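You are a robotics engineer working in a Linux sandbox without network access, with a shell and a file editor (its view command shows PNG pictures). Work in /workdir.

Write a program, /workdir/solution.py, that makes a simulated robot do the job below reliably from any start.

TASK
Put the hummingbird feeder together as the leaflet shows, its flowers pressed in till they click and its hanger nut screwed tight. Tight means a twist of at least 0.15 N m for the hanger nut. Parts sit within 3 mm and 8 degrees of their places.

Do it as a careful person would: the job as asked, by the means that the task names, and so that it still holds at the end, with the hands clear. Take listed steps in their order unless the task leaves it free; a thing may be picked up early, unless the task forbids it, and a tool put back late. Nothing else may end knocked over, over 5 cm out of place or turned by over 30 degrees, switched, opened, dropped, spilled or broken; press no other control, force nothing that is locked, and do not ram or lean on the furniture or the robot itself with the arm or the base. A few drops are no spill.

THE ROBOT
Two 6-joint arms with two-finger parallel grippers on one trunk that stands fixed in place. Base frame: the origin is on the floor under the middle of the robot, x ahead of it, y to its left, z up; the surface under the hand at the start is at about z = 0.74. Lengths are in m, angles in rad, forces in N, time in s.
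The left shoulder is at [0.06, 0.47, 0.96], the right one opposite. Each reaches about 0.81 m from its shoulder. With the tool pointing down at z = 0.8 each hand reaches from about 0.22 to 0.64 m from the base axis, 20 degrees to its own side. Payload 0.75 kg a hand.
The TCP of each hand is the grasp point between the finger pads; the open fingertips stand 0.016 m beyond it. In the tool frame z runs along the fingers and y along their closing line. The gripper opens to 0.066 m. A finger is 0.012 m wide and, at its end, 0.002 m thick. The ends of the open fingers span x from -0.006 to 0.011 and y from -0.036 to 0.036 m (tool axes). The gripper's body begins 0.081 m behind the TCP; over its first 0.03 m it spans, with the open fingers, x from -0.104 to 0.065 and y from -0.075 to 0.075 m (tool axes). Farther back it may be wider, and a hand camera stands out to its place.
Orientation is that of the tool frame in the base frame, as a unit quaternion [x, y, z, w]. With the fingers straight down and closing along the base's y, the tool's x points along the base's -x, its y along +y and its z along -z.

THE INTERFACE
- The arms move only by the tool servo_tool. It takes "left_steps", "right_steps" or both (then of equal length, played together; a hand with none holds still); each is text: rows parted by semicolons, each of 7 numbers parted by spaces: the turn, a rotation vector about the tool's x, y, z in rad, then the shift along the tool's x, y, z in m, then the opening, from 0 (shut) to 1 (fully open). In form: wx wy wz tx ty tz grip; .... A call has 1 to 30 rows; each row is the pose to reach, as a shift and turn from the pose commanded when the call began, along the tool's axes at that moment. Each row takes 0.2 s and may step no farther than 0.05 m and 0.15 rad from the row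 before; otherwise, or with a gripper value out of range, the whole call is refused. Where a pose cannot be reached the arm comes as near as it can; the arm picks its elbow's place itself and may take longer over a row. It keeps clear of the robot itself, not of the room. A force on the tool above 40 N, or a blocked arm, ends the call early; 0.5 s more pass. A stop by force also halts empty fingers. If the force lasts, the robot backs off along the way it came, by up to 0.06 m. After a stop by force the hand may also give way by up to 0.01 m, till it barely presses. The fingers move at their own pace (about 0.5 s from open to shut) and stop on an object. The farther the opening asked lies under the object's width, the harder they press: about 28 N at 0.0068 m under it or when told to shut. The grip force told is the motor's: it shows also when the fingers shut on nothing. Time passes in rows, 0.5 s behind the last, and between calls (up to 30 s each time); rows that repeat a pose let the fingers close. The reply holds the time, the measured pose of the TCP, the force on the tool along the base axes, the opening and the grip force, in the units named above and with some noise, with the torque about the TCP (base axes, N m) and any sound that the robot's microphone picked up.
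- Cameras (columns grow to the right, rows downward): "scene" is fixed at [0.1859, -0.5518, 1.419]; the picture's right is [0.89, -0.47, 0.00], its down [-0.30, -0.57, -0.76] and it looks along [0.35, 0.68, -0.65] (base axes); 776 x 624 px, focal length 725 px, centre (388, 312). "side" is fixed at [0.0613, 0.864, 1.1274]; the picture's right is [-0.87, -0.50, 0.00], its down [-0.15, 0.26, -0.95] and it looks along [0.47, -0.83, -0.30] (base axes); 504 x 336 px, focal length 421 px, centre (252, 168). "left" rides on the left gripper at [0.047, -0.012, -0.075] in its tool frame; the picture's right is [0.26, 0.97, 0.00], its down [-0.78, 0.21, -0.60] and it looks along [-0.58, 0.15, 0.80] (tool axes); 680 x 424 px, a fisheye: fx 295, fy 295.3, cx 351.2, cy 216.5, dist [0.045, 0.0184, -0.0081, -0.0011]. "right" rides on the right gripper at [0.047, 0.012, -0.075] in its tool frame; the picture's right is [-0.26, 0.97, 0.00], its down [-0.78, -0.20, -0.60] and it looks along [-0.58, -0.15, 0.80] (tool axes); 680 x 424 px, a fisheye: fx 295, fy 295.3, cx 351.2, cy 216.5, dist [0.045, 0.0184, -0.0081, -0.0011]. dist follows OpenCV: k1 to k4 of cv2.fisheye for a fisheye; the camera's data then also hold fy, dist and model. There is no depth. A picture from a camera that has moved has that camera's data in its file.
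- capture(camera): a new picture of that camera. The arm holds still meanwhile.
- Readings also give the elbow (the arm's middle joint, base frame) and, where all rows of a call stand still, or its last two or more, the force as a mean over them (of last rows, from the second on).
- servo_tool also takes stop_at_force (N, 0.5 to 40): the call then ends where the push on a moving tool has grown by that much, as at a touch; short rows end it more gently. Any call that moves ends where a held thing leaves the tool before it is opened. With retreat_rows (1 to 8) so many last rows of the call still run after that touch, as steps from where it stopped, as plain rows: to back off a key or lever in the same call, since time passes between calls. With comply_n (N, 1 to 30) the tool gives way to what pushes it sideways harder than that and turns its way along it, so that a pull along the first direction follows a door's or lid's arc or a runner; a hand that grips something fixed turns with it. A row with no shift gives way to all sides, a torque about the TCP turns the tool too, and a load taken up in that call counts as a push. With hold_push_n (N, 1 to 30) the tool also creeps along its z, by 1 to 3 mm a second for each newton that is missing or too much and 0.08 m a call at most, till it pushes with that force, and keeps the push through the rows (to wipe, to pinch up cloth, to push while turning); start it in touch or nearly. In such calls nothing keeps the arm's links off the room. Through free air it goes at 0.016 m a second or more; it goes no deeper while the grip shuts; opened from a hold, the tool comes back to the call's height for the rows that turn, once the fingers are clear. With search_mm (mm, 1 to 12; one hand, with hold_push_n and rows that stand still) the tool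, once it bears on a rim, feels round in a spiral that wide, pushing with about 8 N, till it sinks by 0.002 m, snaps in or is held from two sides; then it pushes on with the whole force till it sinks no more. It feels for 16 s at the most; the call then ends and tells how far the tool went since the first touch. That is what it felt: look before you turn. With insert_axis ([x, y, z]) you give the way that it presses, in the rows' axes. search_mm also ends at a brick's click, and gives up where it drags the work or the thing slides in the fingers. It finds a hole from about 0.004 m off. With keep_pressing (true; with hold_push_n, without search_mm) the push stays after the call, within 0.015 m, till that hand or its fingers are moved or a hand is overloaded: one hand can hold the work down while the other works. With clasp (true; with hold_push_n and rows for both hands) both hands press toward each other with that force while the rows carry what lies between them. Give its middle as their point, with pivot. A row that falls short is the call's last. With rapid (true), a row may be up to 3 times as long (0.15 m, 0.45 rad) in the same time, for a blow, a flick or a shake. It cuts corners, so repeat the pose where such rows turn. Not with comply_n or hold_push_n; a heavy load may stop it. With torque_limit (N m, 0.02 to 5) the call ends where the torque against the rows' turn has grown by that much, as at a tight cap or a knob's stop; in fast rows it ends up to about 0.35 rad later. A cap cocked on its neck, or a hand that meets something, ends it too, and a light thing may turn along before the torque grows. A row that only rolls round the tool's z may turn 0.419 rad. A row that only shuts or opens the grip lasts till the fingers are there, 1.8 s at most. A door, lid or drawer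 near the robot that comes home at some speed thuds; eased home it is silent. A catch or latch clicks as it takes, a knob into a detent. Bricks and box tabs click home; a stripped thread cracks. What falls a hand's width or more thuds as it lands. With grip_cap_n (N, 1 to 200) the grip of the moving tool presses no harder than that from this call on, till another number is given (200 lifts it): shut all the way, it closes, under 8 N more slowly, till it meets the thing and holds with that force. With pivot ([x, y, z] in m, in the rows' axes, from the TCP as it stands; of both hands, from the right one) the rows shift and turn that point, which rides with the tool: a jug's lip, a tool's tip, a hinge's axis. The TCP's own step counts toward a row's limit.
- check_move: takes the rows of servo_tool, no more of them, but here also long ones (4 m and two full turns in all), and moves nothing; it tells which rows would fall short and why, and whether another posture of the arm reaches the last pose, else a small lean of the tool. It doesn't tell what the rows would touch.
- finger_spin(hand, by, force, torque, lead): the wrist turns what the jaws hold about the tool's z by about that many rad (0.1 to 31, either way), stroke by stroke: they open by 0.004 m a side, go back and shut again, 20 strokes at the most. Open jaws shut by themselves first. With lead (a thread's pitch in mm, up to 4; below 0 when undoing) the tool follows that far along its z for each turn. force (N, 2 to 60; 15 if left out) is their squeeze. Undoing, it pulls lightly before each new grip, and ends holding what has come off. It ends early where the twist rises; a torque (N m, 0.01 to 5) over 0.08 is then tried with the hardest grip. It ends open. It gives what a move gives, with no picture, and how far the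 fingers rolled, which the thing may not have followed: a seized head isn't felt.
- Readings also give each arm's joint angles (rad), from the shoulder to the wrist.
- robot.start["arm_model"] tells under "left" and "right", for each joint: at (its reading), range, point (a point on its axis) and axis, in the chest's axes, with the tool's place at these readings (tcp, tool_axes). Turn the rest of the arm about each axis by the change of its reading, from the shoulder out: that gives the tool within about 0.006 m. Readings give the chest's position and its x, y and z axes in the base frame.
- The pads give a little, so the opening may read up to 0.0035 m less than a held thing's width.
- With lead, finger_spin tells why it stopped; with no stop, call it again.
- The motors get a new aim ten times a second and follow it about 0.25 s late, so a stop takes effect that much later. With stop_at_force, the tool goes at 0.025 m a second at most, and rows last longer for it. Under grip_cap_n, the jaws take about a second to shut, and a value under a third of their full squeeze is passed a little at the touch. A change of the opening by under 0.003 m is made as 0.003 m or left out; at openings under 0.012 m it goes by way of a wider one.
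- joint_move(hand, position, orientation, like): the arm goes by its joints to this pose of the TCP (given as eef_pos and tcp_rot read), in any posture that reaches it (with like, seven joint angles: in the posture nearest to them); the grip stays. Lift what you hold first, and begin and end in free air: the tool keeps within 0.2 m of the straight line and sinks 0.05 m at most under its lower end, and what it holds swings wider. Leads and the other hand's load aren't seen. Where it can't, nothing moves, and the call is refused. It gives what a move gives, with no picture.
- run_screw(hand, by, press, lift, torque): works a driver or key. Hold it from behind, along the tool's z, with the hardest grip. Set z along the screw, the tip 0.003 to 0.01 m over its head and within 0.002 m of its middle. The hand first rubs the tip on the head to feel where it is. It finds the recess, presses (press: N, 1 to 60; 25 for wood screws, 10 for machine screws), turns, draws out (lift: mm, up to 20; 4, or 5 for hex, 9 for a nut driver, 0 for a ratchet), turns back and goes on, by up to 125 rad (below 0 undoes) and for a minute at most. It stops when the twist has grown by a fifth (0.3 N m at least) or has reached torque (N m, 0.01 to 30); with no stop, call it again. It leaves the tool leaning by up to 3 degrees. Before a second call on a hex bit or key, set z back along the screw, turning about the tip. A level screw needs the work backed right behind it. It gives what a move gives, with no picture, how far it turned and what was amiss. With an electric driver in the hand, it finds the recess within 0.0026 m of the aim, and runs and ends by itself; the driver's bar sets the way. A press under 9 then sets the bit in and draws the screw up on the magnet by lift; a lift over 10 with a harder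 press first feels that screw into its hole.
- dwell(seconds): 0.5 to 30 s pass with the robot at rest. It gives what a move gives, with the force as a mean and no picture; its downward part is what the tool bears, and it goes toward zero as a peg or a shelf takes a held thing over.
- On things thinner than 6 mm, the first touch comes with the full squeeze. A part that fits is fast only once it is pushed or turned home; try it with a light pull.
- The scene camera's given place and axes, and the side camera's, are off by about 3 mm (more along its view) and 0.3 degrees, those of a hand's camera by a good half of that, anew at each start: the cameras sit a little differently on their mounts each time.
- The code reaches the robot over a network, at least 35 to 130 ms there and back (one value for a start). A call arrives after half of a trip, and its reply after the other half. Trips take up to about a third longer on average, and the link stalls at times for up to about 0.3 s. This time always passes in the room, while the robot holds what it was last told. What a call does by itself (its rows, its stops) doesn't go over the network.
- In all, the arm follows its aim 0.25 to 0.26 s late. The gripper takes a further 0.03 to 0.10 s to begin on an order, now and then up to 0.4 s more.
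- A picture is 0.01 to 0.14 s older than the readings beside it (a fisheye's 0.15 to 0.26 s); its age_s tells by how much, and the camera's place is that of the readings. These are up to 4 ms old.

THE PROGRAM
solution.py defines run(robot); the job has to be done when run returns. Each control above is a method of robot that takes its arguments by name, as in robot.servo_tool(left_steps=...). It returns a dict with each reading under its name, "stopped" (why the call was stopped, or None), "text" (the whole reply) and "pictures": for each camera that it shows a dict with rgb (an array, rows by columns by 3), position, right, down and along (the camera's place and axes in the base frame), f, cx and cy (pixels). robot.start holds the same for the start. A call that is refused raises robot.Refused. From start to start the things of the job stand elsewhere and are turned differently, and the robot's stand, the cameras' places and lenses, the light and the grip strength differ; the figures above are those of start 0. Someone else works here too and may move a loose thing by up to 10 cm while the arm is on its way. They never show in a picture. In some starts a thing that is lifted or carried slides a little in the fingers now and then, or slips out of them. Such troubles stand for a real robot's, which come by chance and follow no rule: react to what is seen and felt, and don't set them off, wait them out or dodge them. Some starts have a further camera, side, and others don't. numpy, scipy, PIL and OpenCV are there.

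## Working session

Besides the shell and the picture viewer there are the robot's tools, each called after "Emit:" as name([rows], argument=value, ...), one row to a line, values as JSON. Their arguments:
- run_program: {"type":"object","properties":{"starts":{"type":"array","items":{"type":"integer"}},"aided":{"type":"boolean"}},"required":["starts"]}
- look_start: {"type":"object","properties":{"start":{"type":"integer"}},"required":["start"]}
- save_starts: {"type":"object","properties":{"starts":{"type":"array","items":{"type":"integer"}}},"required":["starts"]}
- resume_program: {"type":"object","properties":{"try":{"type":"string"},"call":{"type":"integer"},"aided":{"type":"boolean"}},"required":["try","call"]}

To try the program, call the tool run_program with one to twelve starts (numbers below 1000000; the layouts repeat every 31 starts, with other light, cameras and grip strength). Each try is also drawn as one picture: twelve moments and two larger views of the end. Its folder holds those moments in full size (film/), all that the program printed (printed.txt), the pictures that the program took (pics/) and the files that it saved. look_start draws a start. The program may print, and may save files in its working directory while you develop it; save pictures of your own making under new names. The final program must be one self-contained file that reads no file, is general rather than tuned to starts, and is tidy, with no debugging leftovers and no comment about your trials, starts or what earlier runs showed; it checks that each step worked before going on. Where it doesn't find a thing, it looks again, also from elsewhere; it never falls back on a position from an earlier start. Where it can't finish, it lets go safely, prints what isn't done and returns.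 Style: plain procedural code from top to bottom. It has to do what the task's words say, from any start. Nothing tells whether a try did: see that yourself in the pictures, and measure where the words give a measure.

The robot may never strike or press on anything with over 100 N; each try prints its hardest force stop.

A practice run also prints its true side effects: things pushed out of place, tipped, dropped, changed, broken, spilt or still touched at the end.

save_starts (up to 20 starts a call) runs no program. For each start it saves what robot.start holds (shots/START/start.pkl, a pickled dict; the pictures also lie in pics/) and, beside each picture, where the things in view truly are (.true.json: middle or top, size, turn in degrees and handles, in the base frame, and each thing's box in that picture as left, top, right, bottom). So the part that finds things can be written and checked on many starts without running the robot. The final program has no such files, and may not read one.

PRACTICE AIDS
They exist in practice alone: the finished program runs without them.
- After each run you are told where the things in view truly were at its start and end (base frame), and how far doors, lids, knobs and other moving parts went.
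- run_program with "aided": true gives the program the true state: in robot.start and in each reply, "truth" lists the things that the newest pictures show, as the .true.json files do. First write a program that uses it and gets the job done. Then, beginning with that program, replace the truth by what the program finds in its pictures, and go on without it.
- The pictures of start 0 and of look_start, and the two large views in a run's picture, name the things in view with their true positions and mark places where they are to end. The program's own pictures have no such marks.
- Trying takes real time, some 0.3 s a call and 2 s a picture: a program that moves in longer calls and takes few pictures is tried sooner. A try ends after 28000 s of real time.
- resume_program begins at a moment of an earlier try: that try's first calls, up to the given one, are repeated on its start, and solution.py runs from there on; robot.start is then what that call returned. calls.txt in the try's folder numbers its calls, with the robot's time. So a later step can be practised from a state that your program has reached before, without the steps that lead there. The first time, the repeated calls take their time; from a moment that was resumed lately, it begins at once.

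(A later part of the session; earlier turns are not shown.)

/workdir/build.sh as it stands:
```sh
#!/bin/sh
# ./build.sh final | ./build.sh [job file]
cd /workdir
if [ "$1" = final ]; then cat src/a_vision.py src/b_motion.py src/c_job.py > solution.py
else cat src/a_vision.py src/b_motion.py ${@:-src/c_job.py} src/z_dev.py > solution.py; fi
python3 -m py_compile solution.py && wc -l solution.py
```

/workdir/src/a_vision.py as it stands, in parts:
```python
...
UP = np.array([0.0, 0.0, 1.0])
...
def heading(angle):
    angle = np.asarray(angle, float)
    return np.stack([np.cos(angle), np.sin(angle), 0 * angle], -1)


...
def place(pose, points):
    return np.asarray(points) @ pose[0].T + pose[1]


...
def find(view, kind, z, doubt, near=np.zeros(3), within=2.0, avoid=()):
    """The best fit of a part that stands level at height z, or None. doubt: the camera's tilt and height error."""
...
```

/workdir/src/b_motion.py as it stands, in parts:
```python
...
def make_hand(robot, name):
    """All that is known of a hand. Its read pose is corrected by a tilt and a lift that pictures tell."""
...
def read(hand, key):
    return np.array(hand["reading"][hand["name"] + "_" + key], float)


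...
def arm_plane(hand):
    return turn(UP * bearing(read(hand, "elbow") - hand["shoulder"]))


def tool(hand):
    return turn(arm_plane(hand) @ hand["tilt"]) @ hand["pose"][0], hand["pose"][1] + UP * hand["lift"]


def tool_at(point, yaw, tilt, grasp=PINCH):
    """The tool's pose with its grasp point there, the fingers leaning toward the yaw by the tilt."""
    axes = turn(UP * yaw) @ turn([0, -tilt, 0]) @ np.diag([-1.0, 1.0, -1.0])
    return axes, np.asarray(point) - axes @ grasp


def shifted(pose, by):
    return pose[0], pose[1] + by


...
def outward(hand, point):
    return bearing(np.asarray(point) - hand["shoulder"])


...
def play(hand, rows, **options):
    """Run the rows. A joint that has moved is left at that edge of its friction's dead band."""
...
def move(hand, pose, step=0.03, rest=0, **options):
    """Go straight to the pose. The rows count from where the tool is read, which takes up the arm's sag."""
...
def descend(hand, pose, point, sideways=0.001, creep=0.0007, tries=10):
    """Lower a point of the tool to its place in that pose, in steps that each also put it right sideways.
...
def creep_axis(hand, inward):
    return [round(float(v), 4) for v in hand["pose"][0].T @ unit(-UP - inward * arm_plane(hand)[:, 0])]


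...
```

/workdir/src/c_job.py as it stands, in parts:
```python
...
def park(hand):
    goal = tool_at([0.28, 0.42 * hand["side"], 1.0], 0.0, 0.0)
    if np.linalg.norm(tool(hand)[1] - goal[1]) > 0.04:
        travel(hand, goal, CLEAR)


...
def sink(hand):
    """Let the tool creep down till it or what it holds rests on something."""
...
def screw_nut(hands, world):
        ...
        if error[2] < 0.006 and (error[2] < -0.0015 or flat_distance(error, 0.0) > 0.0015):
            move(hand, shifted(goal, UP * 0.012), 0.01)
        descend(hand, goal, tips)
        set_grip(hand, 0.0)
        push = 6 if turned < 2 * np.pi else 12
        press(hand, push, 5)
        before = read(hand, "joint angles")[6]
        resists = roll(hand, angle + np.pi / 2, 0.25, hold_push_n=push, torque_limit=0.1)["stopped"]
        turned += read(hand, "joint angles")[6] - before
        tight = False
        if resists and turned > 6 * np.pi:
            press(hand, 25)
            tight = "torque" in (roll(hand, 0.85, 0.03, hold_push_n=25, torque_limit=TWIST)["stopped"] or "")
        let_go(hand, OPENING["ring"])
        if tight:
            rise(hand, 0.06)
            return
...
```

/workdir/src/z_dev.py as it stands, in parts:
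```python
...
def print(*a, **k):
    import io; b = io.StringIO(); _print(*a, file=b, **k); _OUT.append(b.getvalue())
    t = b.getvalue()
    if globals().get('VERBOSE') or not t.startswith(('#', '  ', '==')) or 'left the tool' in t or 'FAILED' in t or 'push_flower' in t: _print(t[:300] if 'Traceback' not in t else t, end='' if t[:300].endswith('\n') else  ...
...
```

```bash
cd /workdir && cat tools/dump.py; cat > tools/fyaw.py <<'E'
import sys,pickle,numpy as np
for run in sys.argv[1:]:
    L=pickle.load(open(f'runs/{run}/log.pkl','rb')); last={}
    print('==',run)
    for i,(k,a,e) in enumerate(L):
        T=e.get('truth') or []
        c=[t for t in T if t['name']=='feeder cover']
        if not c or c[0]['foot_top_z'][0]<0.76 or c[0]['foot_top_z'][0]>0.77: continue
        c=c[0]; out={}
        for t in T:
            if t['name']=='flower port':
                d=np.array(t['centre'])-c['centre']
                if np.hypot(*d[:2])<0.07 and t['foot_top_z'][0]<0.81:
                    p=int(round((np.degrees(np.arctan2(d[1],d[0]))-c['yaw']+18)/72))%5
                    out[p]=(int((t['yaw']-c['yaw']+36)%72-36),round(t['foot_top_z'][0]*1e3),t['tilt'])
        ch={p:v for p,v in out.items() if p not in last or abs(last[p][0]-v[0])>1 or abs(last[p][1]-v[1])>2}
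        if ch: print(i,k,'cover',c['yaw'],ch); last.update(ch)
    print('final',last)
E
python3 tools/fyaw.py 029_start2 029_start5 029_start1 029_start4
```

```text
# dump.py run from to : readings and truth per call
import sys,glob,pickle,numpy as np
np.set_printoptions(precision=1,suppress=True,linewidth=200)
run=glob.glob('/workdir/runs/%s*'%sys.argv[1])[0]; L=pickle.load(open(run+'/log.pkl','rb')); V={v['tag']:v for v in pickle.load(open(run+'/fits.pkl','rb'))}
h=sys.argv[4] if len(sys.argv)>4 else 'right'; names=sys.argv[5:] or ['cover','flower']
for i in range(int(sys.argv[2]),min(int(sys.argv[3])+1,len(L))):
    k,a,e=L[i]
    if h+'_eef_pos' in e:
        p=np.array(e[h+'_eef_pos']); rows=a.get(h+'_steps','').split(';')
        print(i,k[:5],'t%.1f'%e['clock'],p*1e3,'F',np.array(e[h+'_contact_force']),'w%.1f'%(e[h+'_gripper_width']*1e3),'rows',len(rows),np.array(rows[-1].split(),float)[3:6]*1e3 if rows[0] else '',{x:y for x,y in a.items() if 'steps' not in x and x!='insert_axis'},e['stopped'] or '')
    elif k=='capture':
        print(i,'pic',end=' ')
        for n in names:
            T=sorted([t for t in e.get('truth',[]) if n in t['name'] and 'holder' not in t['name']],key=lambda t:-t['centre'][2])
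            for t in T[:1]: print(n,np.array(t['centre'])*1e3,'yaw',t['yaw'],'tilt',t['tilt'],end=' | ')
        for c,pc in e['pics'].items():
            for f in V.get(pc['tag'],{'fits':{}})['fits'].values():
                if f['score']>.4: print('fit',f['kind'],f['pose'][1]*1e3,'ax',f['pose'][0][:2,2]*57.3,'yaw %.1f'%(np.degrees(np.arctan2(f['pose'][0][1,0],f['pose'][0][0,0]))),end=' | ')
        print()
== 029_start2
96 servo_tool cover -142.0 {3: (0, 805, 1)}
98 servo_tool cover -142.0 {3: (0, 790, 0)}
99 servo_tool cover -142.0 {3: (0, 787, 0)}
100 servo_tool cover -142.0 {3: (0, 784, 1)}
103 servo_tool cover -142.0 {3: (0, 781, 0)}
104 servo_tool cover -141.0 {3: (-1, 773, 0)}
129 servo_tool cover -139.0 {4: (1, 806, 1)}
131 servo_tool cover -139.0 {4: (1, 796, 1)}
132 servo_tool cover -139.0 {4: (1, 788, 1)}
134 servo_tool cover -139.0 {4: (1, 783, 1)}
140 servo_tool cover -153.0 {4: (15, 769, 23)}
142 servo_tool cover -153.0 {4: (22, 773, 0)}
180 servo_tool cover -153.0 {2: (1, 805, 4)}
182 servo_tool cover -153.0 {2: (1, 796, 3)}
183 servo_tool cover -153.0 {2: (0, 790, 3)}
184 servo_tool cover -153.0 {2: (0, 784, 3)}
186 servo_tool cover -152.0 {2: (-1, 776, 3)}
187 servo_tool cover -152.0 {2: (-1, 772, 2)}
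210 servo_tool cover -153.0 {0: (0, 807, 1)}
212 servo_tool cover -153.0 {0: (0, 795, 1)}
213 servo_tool cover -153.0 {0: (0, 787, 1)}
214 servo_tool cover -153.0 {0: (0, 782, 1)}
216 servo_tool cover -154.0 {0: (1, 772, 1)}
239 servo_tool cover -153.0 {1: (0, 807, 2)}
241 servo_tool cover -153.0 {1: (0, 795, 2)}
242 servo_tool cover -153.0 {1: (0, 786, 3)}
247 servo_tool cover -153.0 {1: (0, 783, 3)}
248 servo_tool cover -153.0 {1: (0, 780, 2)}
249 servo_tool cover -154.0 {1: (1, 773, 3)}
final {3: (-1, 773, 0), 4: (22, 773, 0), 2: (-1, 772, 2), 0: (1, 772, 1), 1: (1, 773, 3)}
== 029_start5
96 servo_tool cover -147.0 {3: (-1, 803, 1)}
98 servo_tool cover -147.0 {3: (0, 795, 1)}
99 servo_tool cover -147.0 {3: (1, 790, 1)}
101 servo_tool cover -147.0 {3: (0, 785, 1)}
103 servo_tool cover -148.0 {3: (2, 773, 2)}
132 servo_tool cover -148.0 {4: (0, 803, 2)}
134 servo_tool cover -148.0 {4: (0, 794, 1)}
135 servo_tool cover -148.0 {4: (0, 787, 1)}
139 servo_tool cover -148.0 {4: (1, 784, 1)}
140 servo_tool cover -148.0 {4: (1, 773, 1)}
165 servo_tool cover -148.0 {2: (1, 804, 5)}
172 servo_tool cover -148.0 {2: (1, 795, 6)}
173 servo_tool cover -148.0 {2: (1, 791, 5)}
174 servo_tool cover -148.0 {2: (1, 788, 6)}
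176 servo_tool cover -148.0 {2: (1, 784, 5)}
177 servo_tool cover -149.0 {2: (2, 772, 5)}
198 servo_tool cover -149.0 {2: (0, 773, 0)}
226 servo_tool cover -150.0 {0: (1, 805, 5)}
228 servo_tool cover -150.0 {0: (0, 795, 5)}
229 servo_tool cover -150.0 {0: (0, 788, 5)}
230 servo_tool cover -150.0 {0: (0, 785, 5)}
233 servo_tool cover -150.0 {0: (0, 781, 5)}
235 servo_tool cover -146.0 {0: (-6, 779, 7)}
239 servo_tool cover -144.0 {0: (-8, 778, 9)}
240 servo_tool cover -142.0 {0: (-10, 779, 11)}
241 servo_tool cover -142.0 {0: (-11, 809, 12)}
243 servo_tool cover -142.0 {0: (1, 793, 2)}
245 servo_tool cover -142.0 {0: (1, 784, 2)}
247 servo_tool cover -142.0 {0: (0, 781, 2)}
248 servo_tool cover -141.0 {0: (0, 774, 1)}
255 servo_tool cover -140.0 {0: (-5, 773, 0)}
270 servo_tool cover -138.0 {0: (-7, 772, 1)}
294 servo_tool cover -139.0 {1: (0, 807, 3)}
296 servo_tool cover -139.0 {1: (0, 794, 3)}
297 servo_tool cover -139.0 {1: (0, 790, 3)}
298 servo_tool cover -139.0 {1: (0, 787, 3)}
300 servo_tool cover -139.0 {1: (0, 784, 3)}
301 servo_tool cover -139.0 {1: (0, 780, 3)}
302 servo_tool cover -139.0 {1: (0, 772, 2)}
final {3: (2, 773, 2), 4: (1, 773, 1), 2: (0, 773, 0), 0: (-7, 772, 1), 1: (0, 772, 2)}
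== 029_start1
100 servo_tool cover -136.0 {3: (1, 804, 0)}
102 servo_tool cover -136.0 {3: (0, 796, 0)}
103 servo_tool cover -136.0 {3: (-1, 790, 1)}
104 servo_tool cover -136.0 {3: (0, 787, 0)}
106 servo_tool cover -135.0 {3: (-1, 773, 1)}
132 servo_tool cover -134.0 {4: (2, 806, 3)}
134 servo_tool cover -134.0 {4: (3, 796, 4)}
135 servo_tool cover -134.0 {4: (3, 791, 3)}
136 servo_tool cover -134.0 {4: (3, 787, 3)}
138 servo_tool cover -134.0 {4: (3, 783, 3)}
139 servo_tool cover -135.0 {4: (4, 780, 4)}
140 servo_tool cover -136.0 {4: (5, 771, 3)}
164 servo_tool cover -136.0 {2: (1, 804, 1)}
166 servo_tool cover -136.0 {2: (0, 791, 1)}
167 servo_tool cover -136.0 {2: (0, 786, 1)}
170 servo_tool cover -136.0 {2: (1, 783, 1)}
172 servo_tool cover -134.0 {2: (-1, 773, 1)}
196 servo_tool cover -134.0 {0: (0, 807, 1)}
198 servo_tool cover -134.0 {0: (0, 796, 1)}
199 servo_tool cover -134.0 {0: (0, 789, 1)}
200 servo_tool cover -134.0 {0: (0, 786, 2)}
202 servo_tool cover -134.0 {0: (0, 783, 1)}
203 servo_tool cover -134.0 {0: (0, 773, 1)}
229 servo_tool cover -134.0 {1: (0, 807, 2)}
231 servo_tool cover -134.0 {1: (0, 795, 2)}
232 servo_tool cover -134.0 {1: (0, 789, 2)}
233 servo_tool cover -134.0 {1: (0, 786, 3)}
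236 servo_tool cover -134.0 {1: (1, 783, 2)}
238 servo_tool cover -134.0 {1: (0, 773, 2)}
final {3: (-1, 773, 1), 4: (5, 771, 3), 2: (-1, 773, 1), 0: (0, 773, 1), 1: (0, 773, 2)}
== 029_start4
99 servo_tool cover -151.0 {3: (0, 805, 1)}
101 servo_tool cover -151.0 {3: (1, 793, 1)}
102 servo_tool cover -151.0 {3: (1, 790, 1)}
103 servo_tool cover -151.0 {3: (0, 787, 1)}
106 servo_tool cover -151.0 {3: (1, 784, 1)}
110 servo_tool cover -151.0 {3: (0, 773, 1)}
136 servo_tool cover -149.0 {4: (2, 804, 3)}
138 servo_tool cover -149.0 {4: (2, 793, 3)}
139 servo_tool cover -149.0 {4: (2, 786, 3)}
141 servo_tool cover -149.0 {4: (2, 783, 3)}
142 servo_tool cover -149.0 {4: (2, 779, 3)}
143 servo_tool cover -148.0 {4: (0, 771, 3)}
167 servo_tool cover -148.0 {2: (-1, 805, 2)}
169 servo_tool cover -148.0 {2: (-2, 793, 3)}
170 servo_tool cover -148.0 {2: (-2, 787, 2)}
172 servo_tool cover -148.0 {2: (-2, 784, 3)}
174 servo_tool cover -148.0 {2: (-2, 780, 3)}
175 servo_tool cover -154.0 {2: (4, 771, 2)}
199 servo_tool cover -158.0 {0: (-1, 804, 1)}
201 servo_tool cover -158.0 {0: (0, 795, 1)}
202 servo_tool cover -158.0 {0: (1, 790, 1)}
203 servo_tool cover -158.0 {0: (1, 786, 1)}
205 servo_tool cover -158.0 {0: (1, 782, 1)}
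207 servo_tool cover -158.0 {0: (1, 772, 0)}
233 servo_tool cover -158.0 {1: (1, 805, 1)}
235 servo_tool cover -158.0 {1: (1, 796, 0)}
236 servo_tool cover -158.0 {1: (1, 787, 0)}
237 servo_tool cover -158.0 {1: (1, 784, 0)}
238 servo_tool cover -158.0 {1: (1, 781, 1)}
239 servo_tool cover -158.0 {1: (0, 772, 1)}
final {3: (0, 773, 1), 4: (0, 771, 3), 2: (4, 771, 2), 0: (1, 772, 0), 1: (0, 772, 1)}
```

```bash
cd /workdir && cat > tools/body.py <<'E'
import sys,pickle,glob,numpy as np
from scipy.spatial.transform import Rotation as R
np.set_printoptions(precision=3,suppress=True,linewidth=200)
for f in sorted(glob.glob('runs/02[2-9]*/log.pkl')+glob.glob('runs/0[3-9]*/log.pkl')):
    L=pickle.load(open(f,'rb'))
    for i,(k,a,e) in enumerate(L):
        t=e.get('text','')
        if 'out of reach' in t:
            h='left' if 'left_steps' in a else 'right'
            M=R.from_quat(e[h+'_tcp_rot']).as_matrix()
            line=[l for l in t.split('\n') if 'out of reach' in l][0]
            print(f.split('/')[1],i,h,np.array(e[h+'_eef_pos']),'z',M[:,2],'x',M[:,0],'elb',np.array(e[h+'_elbow']),{x:v for x,v in a.items() if 'steps' not in x and x!='insert_axis'},line[line.find('(row'):][:110])
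E
python3 tools/body.py
```

```text
029_start2 139 right [0.271 0.107 0.792] z [ 0.228  0.369 -0.901] x [-0.497 -0.752 -0.434] elb [ 0.142 -0.219  1.113] {'hold_push_n': 26} (row 7: the arm would meet the robot's body; short by 0.0 m and 0.0 rad)
029_start5 142 right [0.274 0.156 0.794] z [ 0.282  0.473 -0.835] x [-0.45  -0.703 -0.55 ] elb [ 0.139 -0.201  1.082] {'hold_push_n': 17} (row 7: the arm would meet the robot's body; short by 0.0 m and 0.0 rad)
029_start5 237 right [0.254 0.096 0.802] z [ 0.15   0.316 -0.937] x [-0.475 -0.808 -0.348] elb [ 0.14  -0.223  1.121] {'hold_push_n': 26} (row 3: the arm would meet the robot's body; short by 0.0 m and 0.0 rad)
029_start5 252 right [0.252 0.092 0.796] z [ 0.012  0.473 -0.881] x [-0.349 -0.824 -0.447] elb [ 0.155 -0.237  1.134] {'hold_push_n': 26} (row 3: the arm would meet the robot's body; short by 0.0 m and 0.0 rad)
```

```bash
cd /workdir && python3 tools/dump.py 029_start2 130 142 right | cut -c1-250; python3 tools/dump.py 029_start5 227 253 right | cut -c1-250; python3 tools/dump.py 029_start5 172 183 right | cut -c1-250
```

```text
130 pic cover [300.  61. 782.] yaw -139.0 tilt 0 | flower [263. 103. 817.] yaw 7.0 tilt 1 | fit cover [306.2  55.5 768.2] ax [ 0.1 -0.2] yaw 60.1 | fit free flower [268.2  97.6 805.8] ax [0.1 0.7] yaw 132.5 | 
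131 servo t199.3 [270.2  98.3 824. ] F [ 3.5 12.9 -1.6] w22.9 rows 3 [-2.4 -1.5 -1.9] {} 
132 servo t200.4 [268.6  96.4 815.6] F [-1.  -4.3  2.8] w22.9 rows 2 [ 9.8 -0.6 17.9] {} 
133 servo t201.4 [270.6  97.1 813.1] F [-1.3 -4.5  1.6] w22.9 rows 2 [-3.9  0.1  0.1] {} 
134 servo t202.4 [269.3  95.9 810.5] F [1.  3.7 1.8] w22.9 rows 2 [ 4.6 -0.1  3.4] {} 
135 servo t203.4 [269.7  97.1 810.6] F [ -4.6 -12.7   2.8] w22.9 rows 2 [-4.   0.9 -0.9] {} 
136 servo t206.0 [271.7 101.2 808.1] F [1.4 4.3 6.5] w22.9 rows 10 [0. 0. 0.] {'hold_push_n': 3} 
137 servo t218.9 [271.5 107.8 800.3] F [1.1 1.3 2.2] w21.8 rows 5 [0. 0. 0.] {'hold_push_n': 17, 'search_mm': 5} stopped in row 5 (right hand): it sank and bears again, or is held from two sides; the commanded pose is now the measured one
138 servo t221.1 [271.7 108.9 799.2] F [ 1.   3.2 17.6] w21.5 rows 8 [0. 0. 0.] {'hold_push_n': 20} 
139 servo t223.1 [270.7 106.7 792.4] F [ 1.6  3.9 25.7] w20.0 rows 8 [0. 0. 0.] {'hold_push_n': 26} 
140 servo t224.9 [271.1 104.6 792.6] F [ -4.  -12.1  11.5] w20.0 rows 6 [0. 0. 0.] {'hold_push_n': 1} 
141 servo t225.7 [271.2 104.7 792.6] F [ -4.8 -11.8  10.1] w20.0 rows 1 [-2.8  0.4 -2.8] {} 
142 servo t228.0 [271.2 105.1 793. ] F [-1.1 -1.6  0.2] w41.8 rows 3 [0. 0. 0.] {} 
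227 pic cover [299. 116. 782.] yaw -150.0 tilt 0 | flower [243. 104. 818.] yaw -5.0 tilt 5 | fit cover [304.1 112.2 768.2] ax [-0.1 -0. ] yaw -23.2 | fit free flower [247.6 100.6 805.9] ax [-0.1  0.5] yaw 49.3 | 
228 servo t319.6 [249.8 102.8 819.2] F [-1.2  0.   2.4] w21.6 rows 3 [ 5.3 -3.7 13.3] {} 
229 servo t320.6 [249.2  99.2 812. ] F [1.2 3.6 1.3] w21.6 rows 2 [ 4.  -1.2  5.3] {} 
230 servo t321.5 [249.5  99.9 809.4] F [ -3.6 -13.2   2.2] w21.6 rows 2 [-3.8  0.8  0.1] {} 
231 servo t322.5 [249.8 100.8 808.7] F [ -3.7 -13.2   2.3] w21.6 rows 2 [0.3 0.  1.6] {} 
232 servo t323.5 [250.7 101.1 808.9] F [ 4.2  9.7 -1.4] w21.6 rows 2 [-1.8 -0.  -8.9] {} 
233 servo t324.4 [249.9  98.3 804.8] F [ 3.9 13.2 -3.5] w21.6 rows 2 [1.7 0.5 0.5] {} 
234 servo t327.0 [251.7 101.6 803.4] F [1.8 7.  6.7] w21.4 rows 10 [0. 0. 0.] {'hold_push_n': 3} 
235 servo t344.4 [253.5  96.1 802.5] F [-0.7  0.2  8.6] w20.9 rows 5 [0. 0. 0.] {'hold_push_n': 17, 'search_mm': 5} 
236 servo t346.5 [254.   95.8 802.3] F [ 2.1  5.2 22. ] w20.9 rows 8 [0. 0. 0.] {'hold_push_n': 20} 
237 servo t347.7 [254.1  96.  802.2] F [ 1.4  8.7 24.7] w20.9 rows 8 [0. 0. 0.] {'hold_push_n': 26} 
238 servo t349.5 [253.2  96.  802.1] F [-3.8 -6.6  9.3] w20.9 rows 6 [0. 0. 0.] {'hold_push_n': 1} 
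239 servo t350.2 [253.1  95.9 802.1] F [-1.7 -6.5  7.8] w20.9 rows 1 [-2.6  0.4 -3. ] {} 
240 servo t351.2 [249.7  88.2 803.4] F [ 0.4  2.3 -4.6] w20.9 rows 2 [-12.9   1.3 -30.7] {} 
241 servo t352.4 [251.8 100.5 833.4] F [-2.2 -6.9  0.1] w20.9 rows 2 [ -9.    8.9 -10.7] {} 
242 pic cover [297. 114. 782.] yaw -142.0 tilt 0 | flower [249. 103. 825.] yaw -9.0 tilt 12 | fit cover [301.8 110.1 767.1] ax [-0. -0.] yaw 56.4 | fit free flower [254.5  96.2 812.7] ax [-3.1 11. ] yaw 44.7 | 
243 servo t356.0 [249.   89.3 816.5] F [ 4.5 12.6 -3.8] w20.9 rows 4 [10.8 -6.6  3.5] {} 
244 servo t357.0 [250.4  90.8 814.4] F [-3.5 -6.   3. ] w20.9 rows 2 [ 3.9 -3.1 14.4] {} 
245 servo t357.9 [251.7  90.6 807.4] F [ -5.  -10.7   1.8] w20.9 rows 2 [ 2.5 -0.9  5.7] {} 
246 servo t358.9 [252.   90.6 807.1] F [ 0.6 -0.4  1.9] w20.9 rows 2 [5.  0.9 2.9] {} 
247 servo t359.9 [251.2  90.2 804.4] F [1.3 4.1 1.6] w20.9 rows 2 [0.8 1.5 0.8] {} 
248 servo t362.6 [250.8  91.8 796.7] F [ 0.7 -0.6  6.9] w20.9 rows 10 [0. 0. 0.] {'hold_push_n': 3} 
249 servo t365.2 [250.8  91.8 796.7] F [ 0.  -0.5  7. ] w20.9 rows 10 [0. 0. 0.] {'hold_push_n': 3} 
250 servo t367.3 [251.5  91.9 796.5] F [ 1.3  0.1 18.4] w20.9 rows 8 [0. 0. 0.] {'hold_push_n': 17} 
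251 servo t369.5 [251.7  92.  796.5] F [ 0.6 -1.9 23.6] w20.7 rows 8 [0. 0. 0.] {'hold_push_n': 20} 
252 servo t370.7 [252.2  92.5 796.5] F [-0.6 -1.3 25.3] w20.7 rows 8 [0. 0. 0.] {'hold_push_n': 26} 
253 servo t372.4 [251.   92.8 796.9] F [-2.6 -5.9  7.1] w20.7 rows 6 [0. 0. 0.] {'hold_push_n': 1} 
172 servo t237.4 [348.9  91.7 819.5] F [ -7.6 -12.7   1.7] w20.4 rows 3 [ 4.6 -5.5  9.4] {} 
173 servo t238.4 [351.3  91.1 815.1] F [ -5.  -10.8   1.7] w20.4 rows 2 [ 1.9 -2.3  5.4] {} 
174 servo t239.3 [352.2  91.8 812.1] F [0.5 1.  3.5] w20.4 rows 2 [5.7 0.6 6.9] {} 
175 servo t240.3 [352.8  90.8 810.4] F [0.4 1.9 2.3] w20.4 rows 2 [1.3 4.6 1.7] {} 
176 servo t241.3 [351.4  90.8 808.1] F [2.  2.7 2.1] w20.4 rows 2 [0.7 1.7 1. ] {} 
177 servo t243.8 [351.7  91.  796.3] F [-4.4 -9.9  6.1] w20.4 rows 10 [0. 0. 0.] {'hold_push_n': 3} 
178 servo t246.4 [351.6  90.9 796.4] F [-3.4 -5.8  5.1] w20.4 rows 10 [0. 0. 0.] {'hold_push_n': 3} 
179 servo t248.6 [352.5  90.4 795.4] F [ 1.5  2.5 16.8] w20.4 rows 8 [0. 0. 0.] {'hold_push_n': 17} 
180 servo t250.7 [352.7  90.3 795.3] F [ 2.4  2.2 21. ] w20.4 rows 8 [0. 0. 0.] {'hold_push_n': 20} 
181 servo t252.9 [353.2  90.4 795.3] F [ 1.3  1.5 30. ] w20.4 rows 8 [0. 0. 0.] {'hold_push_n': 26} 
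182 servo t254.7 [352.3  91.8 795.8] F [-4.  -9.  13.5] w20.4 rows 6 [0. 0. 0.] {'hold_push_n': 1} 
183 servo t255.6 [352.2  92.  795.8] F [-4.1 -8.   9. ] w20.4 rows 1 [-2.9 -0.2 -2.7] {} 
```

```bash
cd /workdir && cat > tools/drift.py <<'E'
import sys,pickle,glob,re,numpy as np
np.set_printoptions(precision=1,suppress=True,linewidth=200)
runs=sorted(sum([glob.glob('runs/%s*'%r) for r in sys.argv[1:]],[]))
for run in runs:
    L=pickle.load(open(run+'/log.pkl','rb'))
    try: txt=open(run+'/dev.txt').read()
    except: txt=open(run+'/printed.txt').read()
    for m in re.finditer(r'#(\d+)  lowered (\w+) (\w+) end \[(.*?)\]',txt):
        n=int(m[1]); end=np.array(m[4].split(),float)
        i=n
        while 'hold_push_n' in L[i][1]: i-=1
        if i==n: continue
        h='left' if 'left_steps' in L[n][1] else 'right'
        P=lambda j:np.array(L[j][2][h+'_eef_pos'])*1e3
        el=np.array(L[i][2][h+'_elbow'])-[.06,.47*(1 if h=='left' else -1),0]; a=np.arctan2(el[1],el[0]); A=np.array([[np.cos(a),-np.sin(a),0],[np.sin(a),np.cos(a),0],[0,0,1]])
        F=np.array(L[i][2][h+'_contact_force'])@A
        d=(P(n)-P(i))@A
        k=0
        while L[i-k][0]=='servo_tool': k+=1
        print(run[5:],n,m[2],h[0],m[3][0],'steps',k,'before',end-d,'F',F,'last',(P(i)-P(i-1))@A if k>1 else '','drift',d,'end',end)
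E
python3 tools/drift.py 027 028 029 | grep flower
```

```text
028_start1 101 flower r T steps 4 before [-0.2 -0.6 10.3] F [-1.5 -0.1  3.8] last [-0.8 -1.1 -3.3] drift [ 2.3 -0.4 -9.8] end [ 2.1 -1.   0.5]
028_start1 131 flower r F steps 4 before [ 0.9 -1.   9.9] F [-5.3  1.2  2.3] last [ 0.8  0.5 -1.9] drift [ 3.9  0.1 -2.4] end [ 4.8 -0.9  7.5]
028_start1 163 flower r F steps 5 before [ 2.6 -0.6  9.6] F [ 4.6 -0.4  1.2] last [ 3.4  0.1 -1. ] drift [ 1.9  0.  -1. ] end [ 4.5 -0.6  8.6]Traceback (most recent call last):
  File "/workdir/tools/drift.py", line 15, in <module>
    el=np.array(L[i][2][h+'_elbow'])-[.06,.47*(1 if h=='left' else -1),0]; a=np.arctan2(el[1],el[0]); A=np.array([[np.cos(a),-np.sin(a),0],[np.sin(a),np.cos(a),0],[0,0,1]])
                ~~~~~~~^^^^^^^^^^^^
KeyError: 'right_elbow'
```

```bash
cd /workdir && sed -i "s/while 'hold_push_n' in L\[i\]\[1\]: i-=1/while 'hold_push_n' in L[i][1]: i-=1\n        if L[i][0]!='servo_tool' or L[i-1][0]!='servo_tool': continue/" tools/drift.py && python3 tools/drift.py 020 021 022 027 028 029 | grep -v cover
```

```text
020_start0 106 flower r T steps 5 before [-0.3 -0.1  8.6] F [ 2.9 -0.5  2.8] last [-1.   1.3 -2.2] drift [ 1.6  0.3 -7.4] end [1.3 0.2 1.2]
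020_start0 137 flower r T steps 5 before [-2.2  2.5  5.5] F [-13.3   0.1   1.4] last [-0.4  1.9 -4.8] drift [ 2.1 -0.2 -1.5] end [-0.1  2.3  4. ]
020_start0 165 flower r T steps 3 before [-3.2 -0.2  9.8] F [-10.5  -0.9   2.3] last [-2.1 -0.8 -3.6] drift [ 3.   0.2 -7.3] end [-0.2 -0.   2.5]
020_start0 194 flower r F steps 4 before [ 0.1  0.5 11.7] F [1.1 0.4 2.1] last [-1.4  0.2 -1.7] drift [ 0.3  0.1 -1.7] end [ 0.4  0.6 10. ]
020_start0 207 flower r F steps 10 before [ 1.5  0.4 10.7] F [ 3.7 -1.7  4.9] last [-0.3  0.2 -0.1] drift [-0.2  0.2 -0.1] end [ 1.3  0.6 10.6]
020_start0 216 flower r F steps 6 before [-0.2 -0.5 11.2] F [-5.9 -0.1  6.3] last [ 1.5 -0.3 -0.1] drift [ 0.8 -0.1 -0.1] end [ 0.6 -0.6 11.1]
020_start0 226 flower r T steps 7 before [-1.8  0.5  8.3] F [-3.7  0.7  1.8] last [-2.  -0.7 -2.4] drift [ 1.7 -0.6 -5. ] end [-0.1 -0.1  3.3]
020_start0 253 flower r F steps 3 before [ 0.1  0.4 10.2] F [2.1 0.5 2.9] last [ 2.2  0.3 -3.5] drift [ 1.5  0.2 -1. ] end [1.6 0.6 9.2]
020_start0 261 flower r F steps 5 before [-0.1 -0.8 11.5] F [ 1.  -0.5  2.9] last [ 0.1  0.  -1.1] drift [ 0.3  0.4 -2.4] end [ 0.2 -0.4  9.1]
022_start0 118 flower r T steps 7 before [0.6 0.6 9.7] F [ 3.8 -0.5  2. ] last [-0.4 -0.  -1.6] drift [ 2.   0.1 -8.2] end [2.6 0.7 1.5]
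022_start0 149 flower r F steps 6 before [ 1.  -0.3 10.1] F [3.8 0.2 1.4] last [-0.1 -0.  -1. ] drift [ 1.  -0.2 -0.9] end [ 2.  -0.5  9.2]
022_start0 179 flower r T steps 4 before [-1.5  1.8  7.2] F [-2.2  0.1  1.6] last [-0.2  1.8 -3.1] drift [ 3.   0.  -4.7] end [1.5 1.8 2.5]
022_start0 211 flower r F steps 5 before [ 0.7 -0.2 11.1] F [2.4 0.4 2.9] last [-1.5 -0.2 -1.2] drift [0.1 0.  0. ] end [ 0.8 -0.2 11.1]
022_start0 249 flower r T steps 8 before [-0.6  0.3  9.3] F [-4.2 -0.3  2.6] last [ 1.2  1.2 -1.2] drift [ 2.6  0.2 -6.5] end [2.  0.5 2.8]
022_start0 282 cup r T steps 4 before [-0.2 -0.2 44.2] F [-2.7  0.1  2.5] last [ 0.2  0.2 -1.8] drift [  3.2  -1.2 -43. ] end [ 3.  -1.4  1.2]
022_start0 313 nut r T steps 3 before [-0.1  0.4  8.2] F [11.5 -0.7 -1.8] last [-1.5  0.3 -4.4] drift [ 3.6 -0.5 -8.2] end [ 3.5 -0.1 -0. ]
028_start1 101 flower r T steps 4 before [-0.2 -0.6 10.3] F [-1.5 -0.1  3.8] last [-0.8 -1.1 -3.3] drift [ 2.3 -0.4 -9.8] end [ 2.1 -1.   0.5]
028_start1 131 flower r F steps 4 before [ 0.9 -1.   9.9] F [-5.3  1.2  2.3] last [ 0.8  0.5 -1.9] drift [ 3.9  0.1 -2.4] end [ 4.8 -0.9  7.5]
028_start1 163 flower r F steps 5 before [ 2.6 -0.6  9.6] F [ 4.6 -0.4  1.2] last [ 3.4  0.1 -1. ] drift [ 1.9  0.  -1. ] end [ 4.5 -0.6  8.6]
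028_start3 159 flower r F steps 4 before [ 0.7 -0.  12.1] F [-7.7  0.8  2.2] last [1.8 0.  0.7] drift [ 4.3 -0.5 -5.9] end [ 5.  -0.5  6.2]
028_start3 191 flower r T steps 5 before [ 1.1 -0.3 10.2] F [2.2 0.  1.5] last [ 1.4  1.2 -1.7] drift [  0.9   0.4 -10.7] end [ 2.   0.1 -0.5]
028_start3 225 flower r T steps 5 before [-1.5 -0.2  9.4] F [-9.5 -0.2  2.3] last [-0.7 -0.3 -1.8] drift [ 3.3  0.2 -8.6] end [1.8 0.  0.8]
028_start3 257 flower r T steps 4 before [-0.3 -0.8 10.1] F [-2.4 -0.8  2.3] last [-1.   1.  -1.5] drift [ 2.   0.  -9.1] end [ 1.7 -0.8  1. ]
028_start3 288 flower r T steps 4 before [ 0.6 -0.7 10.7] F [-9.  -0.9  2.5] last [ 1.4 -0.  -0.5] drift [  4.5  -0.8 -11.7] end [ 5.1 -1.5 -1. ]
028_start3 320 cup r T steps 4 before [-0.4 -0.1 44.1] F [ 0.5 -1.2  2.5] last [-1.3  0.1 -2.4] drift [  2.8  -0.3 -42.8] end [ 2.4 -0.4  1.3]
028_start3 354 nut r T steps 5 before [ 0.9 -0.2 10.9] F [2.1 0.  1.7] last [ 0.4  0.2 -0.2] drift [  1.2  -0.1 -10.7] end [ 2.1 -0.3  0.2]
028_start4 108 flower l T steps 6 before [0.8 1.2 9.9] F [-0.7  0.4  3.2] last [ 0.4 -0.1 -0.3] drift [  0.2  -0.8 -10.5] end [ 1.   0.4 -0.6]
029_start1 107 flower l T steps 4 before [ 0.6  0.1 12.1] F [ 1.2 -0.6  2.4] last [ 0.3  1.1 -1.5] drift [ -1.    0.9 -13. ] end [-0.4  1.  -0.9]
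029_start1 139 flower r F steps 5 before [-0.9  0.9  9.3] F [-11.7  -0.8   1.3] last [-2.   1.5 -3.3] drift [ 4.   0.5 -2.3] end [3.1 1.4 7. ]
029_start1 173 flower r T steps 6 before [-0.2  0.1  9.5] F [-13.9   0.2   1.5] last [ 0.1  0.3 -1.2] drift [ 4.   0.4 -8.7] end [3.8 0.5 0.8]
029_start1 204 flower r T steps 5 before [ 0.3  0.1 10.4] F [ 3.6 -0.4  2. ] last [-0.7 -0.5 -1.4] drift [ -0.6  -0.4 -10. ] end [-0.3 -0.3  0.4]
029_start1 239 flower r T steps 7 before [-0.  -0.2  9. ] F [ 2.3 -0.1  2.5] last [-0.1 -0.9 -1.8] drift [ 0.1 -0.  -8.5] end [ 0.1 -0.2  0.5]
029_start1 277 cup r T steps 5 before [ 0.4 -0.8 42.4] F [-0.3  0.8  2.1] last [ 0.8 -0.9 -0.7] drift [ -2.2  -1.1 -40.8] end [-1.8 -1.9  1.6]
029_start1 306 nut r T steps 2 before [ 0.6 -0.5 10.4] F [15.2 -0.8 -2. ] last [-0.9 -0.2 -1.5] drift [ 1.2 -0.2 -9.9] end [ 1.8 -0.7  0.5]
029_start2 105 flower l T steps 6 before [-1.5 -0.5  8.6] F [-3.4 -0.4  1.6] last [-2.4 -0.1 -2.2] drift [ 1.1  0.1 -8.2] end [-0.4 -0.4  0.4]
029_start2 136 flower r F steps 5 before [ 1.   0.1 11. ] F [-13.5   0.4   2.8] last [ 1.3 -0.   0.1] drift [ 4.5 -0.6 -2.5] end [ 5.5 -0.5  8.5]
029_start2 187 flower r T steps 4 before [ 0.2  0.4 11.6] F [-5.  -0.4  2.4] last [ 0.6  0.3 -1.3] drift [  0.8   0.1 -10.4] end [1.  0.5 1.2]
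029_start2 215 flower r F steps 3 before [ 0.4 -0.2 10.7] F [-13.1  -0.3   1. ] last [ 0.9 -0.1 -4. ] drift [ 3.8 -0.4 -3. ] end [ 4.2 -0.6  7.7]
029_start2 250 flower r T steps 8 before [-1.1  0.1  7.9] F [ 2.5 -0.2  1.2] last [-1.8  1.7 -2.6] drift [ 1.   0.6 -7.7] end [-0.1  0.7  0.2]
029_start2 286 cup r T steps 4 before [ 0.4 -0.6 44.4] F [-5.8  0.1  1.9] last [ 0.  -0.1 -2.4] drift [  0.4  -1.2 -42.5] end [ 0.8 -1.8  1.9]
029_start2 316 nut r T steps 4 before [-0.5  0.5  8.5] F [ 0.8 -0.4  1.1] last [-1.8 -0.2 -2.3] drift [ 0.1  0.  -7.9] end [-0.4  0.5  0.6]
029_start4 111 flower l T steps 9 before [0.8 0.  9.5] F [2.  0.9 1.8] last [ 0.1 -1.1 -0.8] drift [ -0.4  -0.1 -10.2] end [ 0.4 -0.1 -0.7]
029_start4 142 flower l F steps 4 before [-0.3  0.2 10.1] F [-5.5  1.3  2.7] last [ 1.3 -1.3 -1. ] drift [ 3.   0.3 -3.9] end [2.7 0.5 6.2]
029_start4 174 flower l F steps 5 before [ 0.7 -0.5 11.1] F [ 1.5 -0.1  2.1] last [-2.1 -0.1 -0.8] drift [-0.  -0.2 -2.7] end [ 0.7 -0.7  8.4]
029_start4 206 flower r F steps 5 before [ 0.4 -0.4  8.9] F [-6.   0.4  2.1] last [-0.5 -0.3 -4.7] drift [ 4.  -0.1 -0.8] end [ 4.4 -0.5  8.1]
029_start4 238 flower r F steps 3 before [ 0.3 -0.4 10.4] F [-7.6  0.5  1.5] last [-0.1 -0.6 -3.3] drift [ 3.8 -0.4 -2.7] end [ 4.1 -0.8  7.7]
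029_start4 279 cup r F steps 6 before [ 0.2  0.1 43.1] F [-13.   -0.3   0.9] last [-0.8  0.4 -2.6] drift [ 3.8  0.4 -2.6] end [ 4.   0.5 40.5]
029_start4 291 cup r T steps 4 before [-1.1  0.2 38.3] F [16.1  0.5 -2.1] last [-1.1  1.6 -6.1] drift [ -1.2  -2.  -37.9] end [-2.3 -1.8  0.4]
029_start4 320 nut r T steps 2 before [ 0.8 -0.4 10.8] F [ 8.8  1.8 -3.8] last [0.9 0.8 0.6] drift [  2.4  -0.5 -10.7] end [ 3.2 -0.9  0.1]
029_start5 104 flower l T steps 5 before [-0.2 -0.3 10.3] F [-5.1 -0.2  1.5] last [ 0.1 -0.5 -0.4] drift [  4.9   0.1 -11.1] end [ 4.7 -0.2 -0.8]
029_start5 141 flower r T steps 6 before [1.7 0.3 9.7] F [16.3 -0.3 -3.3] last [-1.1  0.7 -3.6] drift [  1.5   0.1 -10.8] end [ 3.2  0.4 -1.1]
029_start5 178 flower r T steps 5 before [ 0.1 -0.5 11.2] F [ 3.3 -0.5  2.1] last [-0.7  1.2 -2.3] drift [  0.2  -0.1 -11.7] end [ 0.3 -0.6 -0.5]
029_start5 234 flower r F steps 6 before [-0.8 -1.   9. ] F [13.8  0.3 -3.5] last [-2.9 -0.1 -4.1] drift [ 3.7 -0.7 -1.4] end [ 2.9 -1.7  7.6]
029_start5 249 flower r T steps 5 before [ 0.3 -0.9 10.2] F [4.3 0.3 1.6] last [-0.7  0.6 -2.7] drift [ 1.3  1.  -7.7] end [1.6 0.1 2.5]
029_start5 301 flower r F steps 5 before [ 0.2 -0.2 11.1] F [-5.   0.9  2.7] last [ 1.  -0.7 -1. ] drift [ 3.1 -0.7 -4.1] end [ 3.3 -0.9  7. ]
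029_start5 340 cup r T steps 7 before [-0.5 -0.8 42.1] F [-12.4   0.6   1.2] last [-1.9 -0.8 -2.7] drift [  0.1  -1.4 -40.4] end [-0.4 -2.2  1.7]
029_start5 374 nut r T steps 5 before [-0.9  0.7  7.9] F [16.4  0.9 -3. ] last [-2.6  1.9 -4.7] drift [ 1.7 -0.6 -6.9] end [0.8 0.1 1. ]
```

```bash
cd /workdir && sed -i 's/turned += read(hand, "joint angles")\[6\] - before/turned += abs(read(hand, "joint angles")[6] - before)/' src/c_job.py
ls exp; cat > exp/e30.py <<'E'
def run(robot):
    global VERBOSE
    hands = [make_hand(robot, n) for n in ("left", "right")]
    left, hand = hands
    park(left)
    rng = np.random.default_rng(1)
    res = {}
    for i in range(75):
        v = 'ABCDE'[i % 5]
        p = np.array([0.31, 0.05, 0.83]) + heading(rng.uniform(0, 6.28)) * 0.05
        goal = tool_at(p, outward(hand, p) - rng.uniform(0.1, 0.6), rng.uniform(0.15, 0.45))
        pt = np.array([0.003, 0, 0.03])
        move(hand, shifted(goal, UP * 0.06), 0.025)
        move(hand, shifted(goal, UP * 0.025), 0.025)
        A = arm_plane(hand)
        err = lambda: (place(tool(hand), pt) - place(goal, pt)) @ A * 1e3
        def row(d): return np.concatenate([np.zeros(3), (A @ d) @ hand["pose"][0]])
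        def creep(d, n, inward=0.12): play(hand, [row(d)] * n, hold_push_n=3, insert_axis=creep_axis(hand, inward))
        if v == 'E':
            descend(hand, shifted(goal, UP * 0.012), pt, 0.0015)
            tr_ = [err()]
            for k in range(6):
                F = read(hand, "contact_force") @ A
                e = err() * 1e-3
                creep(np.array([-e[0], -e[1], 0]), 1)
                tr_.append(err())
                if tr_[-1][2] < -3: break
            print('E', *tr_)
            continue
        descend(hand, goal, pt, 0.0008)
        F = read(hand, "contact_force") @ A
        e0 = err()
        d = np.interp(F[0], [-6, 2, 6, 10], [3.8, 0.7, 0.7, 2.0]) * 1e-3
        if v == 'A': creep(np.zeros(3), 1)
        if v == 'B': creep(np.array([-d, 0, 0]), 1)
        if v == 'C':
            play(hand, [row(np.array([-d, 0, 0]))]); e1 = err(); print('  C mid', e1 - e0, read(hand, "contact_force") @ A); creep(np.zeros(3), 1)
        if v == 'D': move(hand, shifted(goal, -UP * 0.006), 0.002)
        e2 = err()
        if v != 'D': creep(np.zeros(3), 1)
        print(v, 'F', F, 'e0', e0, 'drift', e2 - e0, 'then', err() - e2)
E
./build.sh src/c_job.py exp/e30.py
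```

```text
e1.py
e10.py
e11.py
e12.py
e13.py
e14.py
e15.py
e16.py
e17.py
e18.py
e19.py
e2.py
e3.py
e4.py
e5.py
e6.py
e7.py
e8.py
e9.py
lib0.py
lib1.py
r_screw.py
1322 solution.py
```

Emit:
run_program(starts=[2], aided=true)

```text
start 2: the program ran to its end; ended at 732 s after 699 calls; force stops 0; side effects: none; picture: runs/030_start2/film.png
truly, at the start (base frame, m): feeder dish middle [0.492, 0.105, 0.789], turned -61.0 degrees; feeder cover middle [0.45, 0.359, 0.755], turned -101.0 degrees; ant moat cup middle [0.626, -0.114, 0.754], turned -112.0 degrees; flower port middle [0.327, -0.088, 0.761], turned -61.0 degrees; flower port middle [0.35, -0.129, 0.761], turned -61.0 degrees; flower port middle [0.373, -0.17, 0.761], turned -61.0 degrees; flower port middle [0.396, -0.211, 0.761], turned -61.0 degrees; flower port middle [0.419, -0.252, 0.761], turned -61.0 degrees; hanger nut middle [0.489, -0.12, 0.766], turned -61.0 degrees; flower holder middle [0.373, -0.17, 0.749], turned -61.0 degrees
truly, at the end (base frame, m): feeder dish middle [0.492, 0.105, 0.789], turned -61.0 degrees; feeder cover middle [0.45, 0.359, 0.755], turned -101.0 degrees; ant moat cup middle [0.626, -0.114, 0.754], turned -112.0 degrees; flower port middle [0.327, -0.088, 0.761], turned -61.0 degrees; flower port middle [0.35, -0.129, 0.761], turned -61.0 degrees; flower port middle [0.373, -0.17, 0.761], turned -61.0 degrees; flower port middle [0.396, -0.211, 0.761], turned -61.0 degrees; flower port middle [0.419, -0.252, 0.761], turned -61.0 degrees; hanger nut middle [0.489, -0.12, 0.766], turned -61.0 degrees; flower holder middle [0.373, -0.17, 0.749], turned -61.0 degrees; feeder leaflet middle [0.771, 0.146, 0.873], turned -92.0 degrees
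.1 -1.5]
D F [11.4 -0.4 -3.3] e0 [ 0.   0.5 -0.5] drift [ 0.3 -0.1 -2.3] then [0. 0. 0.]
E [-1.2 -1.7 10.5] [-1.6 -2.   8.9] [-2.6 -2.   5.3] [-0.3 -0.4  3.2] [-0.  -0.2  1.9] [ 0.5 -0.   0.7] [ 1.9 -0.3  0.9]
A F [ 3.  -0.7  1.9] e0 [ 0.9 -1.6 -2.1] drift [-0.5  0.1 -1.3] then [-0.5  0.2 -1.3]
B F [-7.7  0.   0.8] e0 [-0.5 -0.2 -0.7] drift [-0.8  0.3 -2.3] then [ 0.3  0.1 -0.3]
C F [-18.    0.4  -0.1] e0 [-1.7  0.5 -2.5] drift [ -5.9  -0.5 -14.4] then [ 0.7 -0.   0.2]
D F [-6.6 -0.2  2.5] e0 [-1.4  1.1 -1.6] drift [ 1.3  0.9 -3.8] then [0. 0. 0.]
E [-0.7 -1.5 10.4] [-0.8 -1.8  9.4] [-0.6 -0.2  7.2] [-0.2  0.   5.8] [0.1 0.1 4.8] [ 1.3 -0.   4.5] [3.4 0.2 5.2]
A F [13.2  0.5 -2.8] e0 [-0.2  0.2 -2.5] drift [-0.1  0.7 -0.5] then [ 0.1 -0.  -0.6]
B F [-0.8  0.6  1.8] e0 [-1.9 -0.3 -4.2] drift [-2.5  0.2 -4.8] then [-0.6  0.2 -2. ]
C F [10.4  0.7 -1.3] e0 [0.3 0.5 0.2] drift [-1.2 -0.1 -3.2] then [-0.9  0.3 -2.5]
D F [ 4.6 -1.2  1.2] e0 [-1.  -1.7 -1.3] drift [ 1.5  2.3 -2.1] then [0. 0. 0.]
E [-0.2 -0.3 11.5] [ 0.5 -0.4 11.2] [ 0.4 -0.4  9.5] [ 0.2 -0.4  8.7] [-1.3 -0.3  5.8] [-2.4 -0.   2.4] [-2.  -0.  -1.5]
A F [-4.7 -1.3  2.2] e0 [-2.  -0.1 -1.1] drift [ 0.5  0.  -0.2] then [-0.3  0.  -1.7]
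B F [12.7 -0.6 -2.1] e0 [ 1.4 -0.2 -1.1] drift [-2.6  0.2 -3. ] then [0.7 0.1 0.2]
C F [-5.9  1.1  1.3] e0 [0.5 0.  0.4] drift [-0.9  0.1 -2.7] then [-1.   0.3 -2. ]
D F [ 1.1 -0.2  1.8] e0 [-1.3  0.2 -1.5] drift [-0.2  0.1 -5.7] then [0. 0. 0.]
E [ 0.1 -0.4 12.6] [-1.5 -0.8  9.3] [-2.5 -0.9  6.1] [-0.5 -0.6  4.5] [-0.5 -0.9  3.5] [-0.3 -0.8  1.8] [-0.  -0.9 -0.5]
A F [ 2.2 -0.1  1.8] e0 [ 0.2  0.3 -0.2] drift [ 0.2 -0.  -0.3] then [ 0.2 -0.  -2. ]
B F [17.2 -0.5 -2.2] e0 [-1.5 -0.7 -1.6] drift [-2.1  0.3 -3.6] then [0.2 0.1 0. ]
C F [-1.   0.3  1.2] e0 [ 0.5 -0.5 -0.1] drift [-1.3  0.4 -3.7] then [-0.5  0.6 -1.7]
D F [1.8 0.8 2.4] e0 [ 0.1  0.3 -1.4] drift [-0.2 -0.3 -3.8] then [0. 0. 0.]
E [-0.8  0.4  8.4] [-0.8  0.9  8.4] [-0.5  1.   8.8] [-0.   1.1  9.2] [1.3 1.2 9.4] [1.  1.2 5.9] [-0.5  0.9  2.2]
A F [-15.5  -0.2   0.1] e0 [-2.4  1.1 -2.2] drift [ 0.2 -0.  -0.7] then [ 1.1 -0.1 -0.4]
B F [-2.2  0.6  0.7] e0 [-1.4 -0.3 -3.2] drift [-2.3 -0.1 -2.7] then [-0.4 -0.  -0.3]
C F [-4.7 -0.3  1.4] e0 [0.6 0.4 0.4] drift [-4.2  0.6 -6.8] then [1.1 0.  0. ]
D F [-6.9 -0.2  3. ] e0 [-1.6 -1.2 -2.4] drift [ 1.7  1.5 -2.8] then [0. 0. 0.]
E [-0.6 -0.5 11.9] [ 0.6 -0.5 12.5] [ 1.4 -0.3 12. ] [-1.6 -0.5  3.5] [-1.5 -0.5  3.8] [ 0.9 -0.5  8.9] [ 1.8 -0.4  7.8]
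END rel 0 dish -61
```

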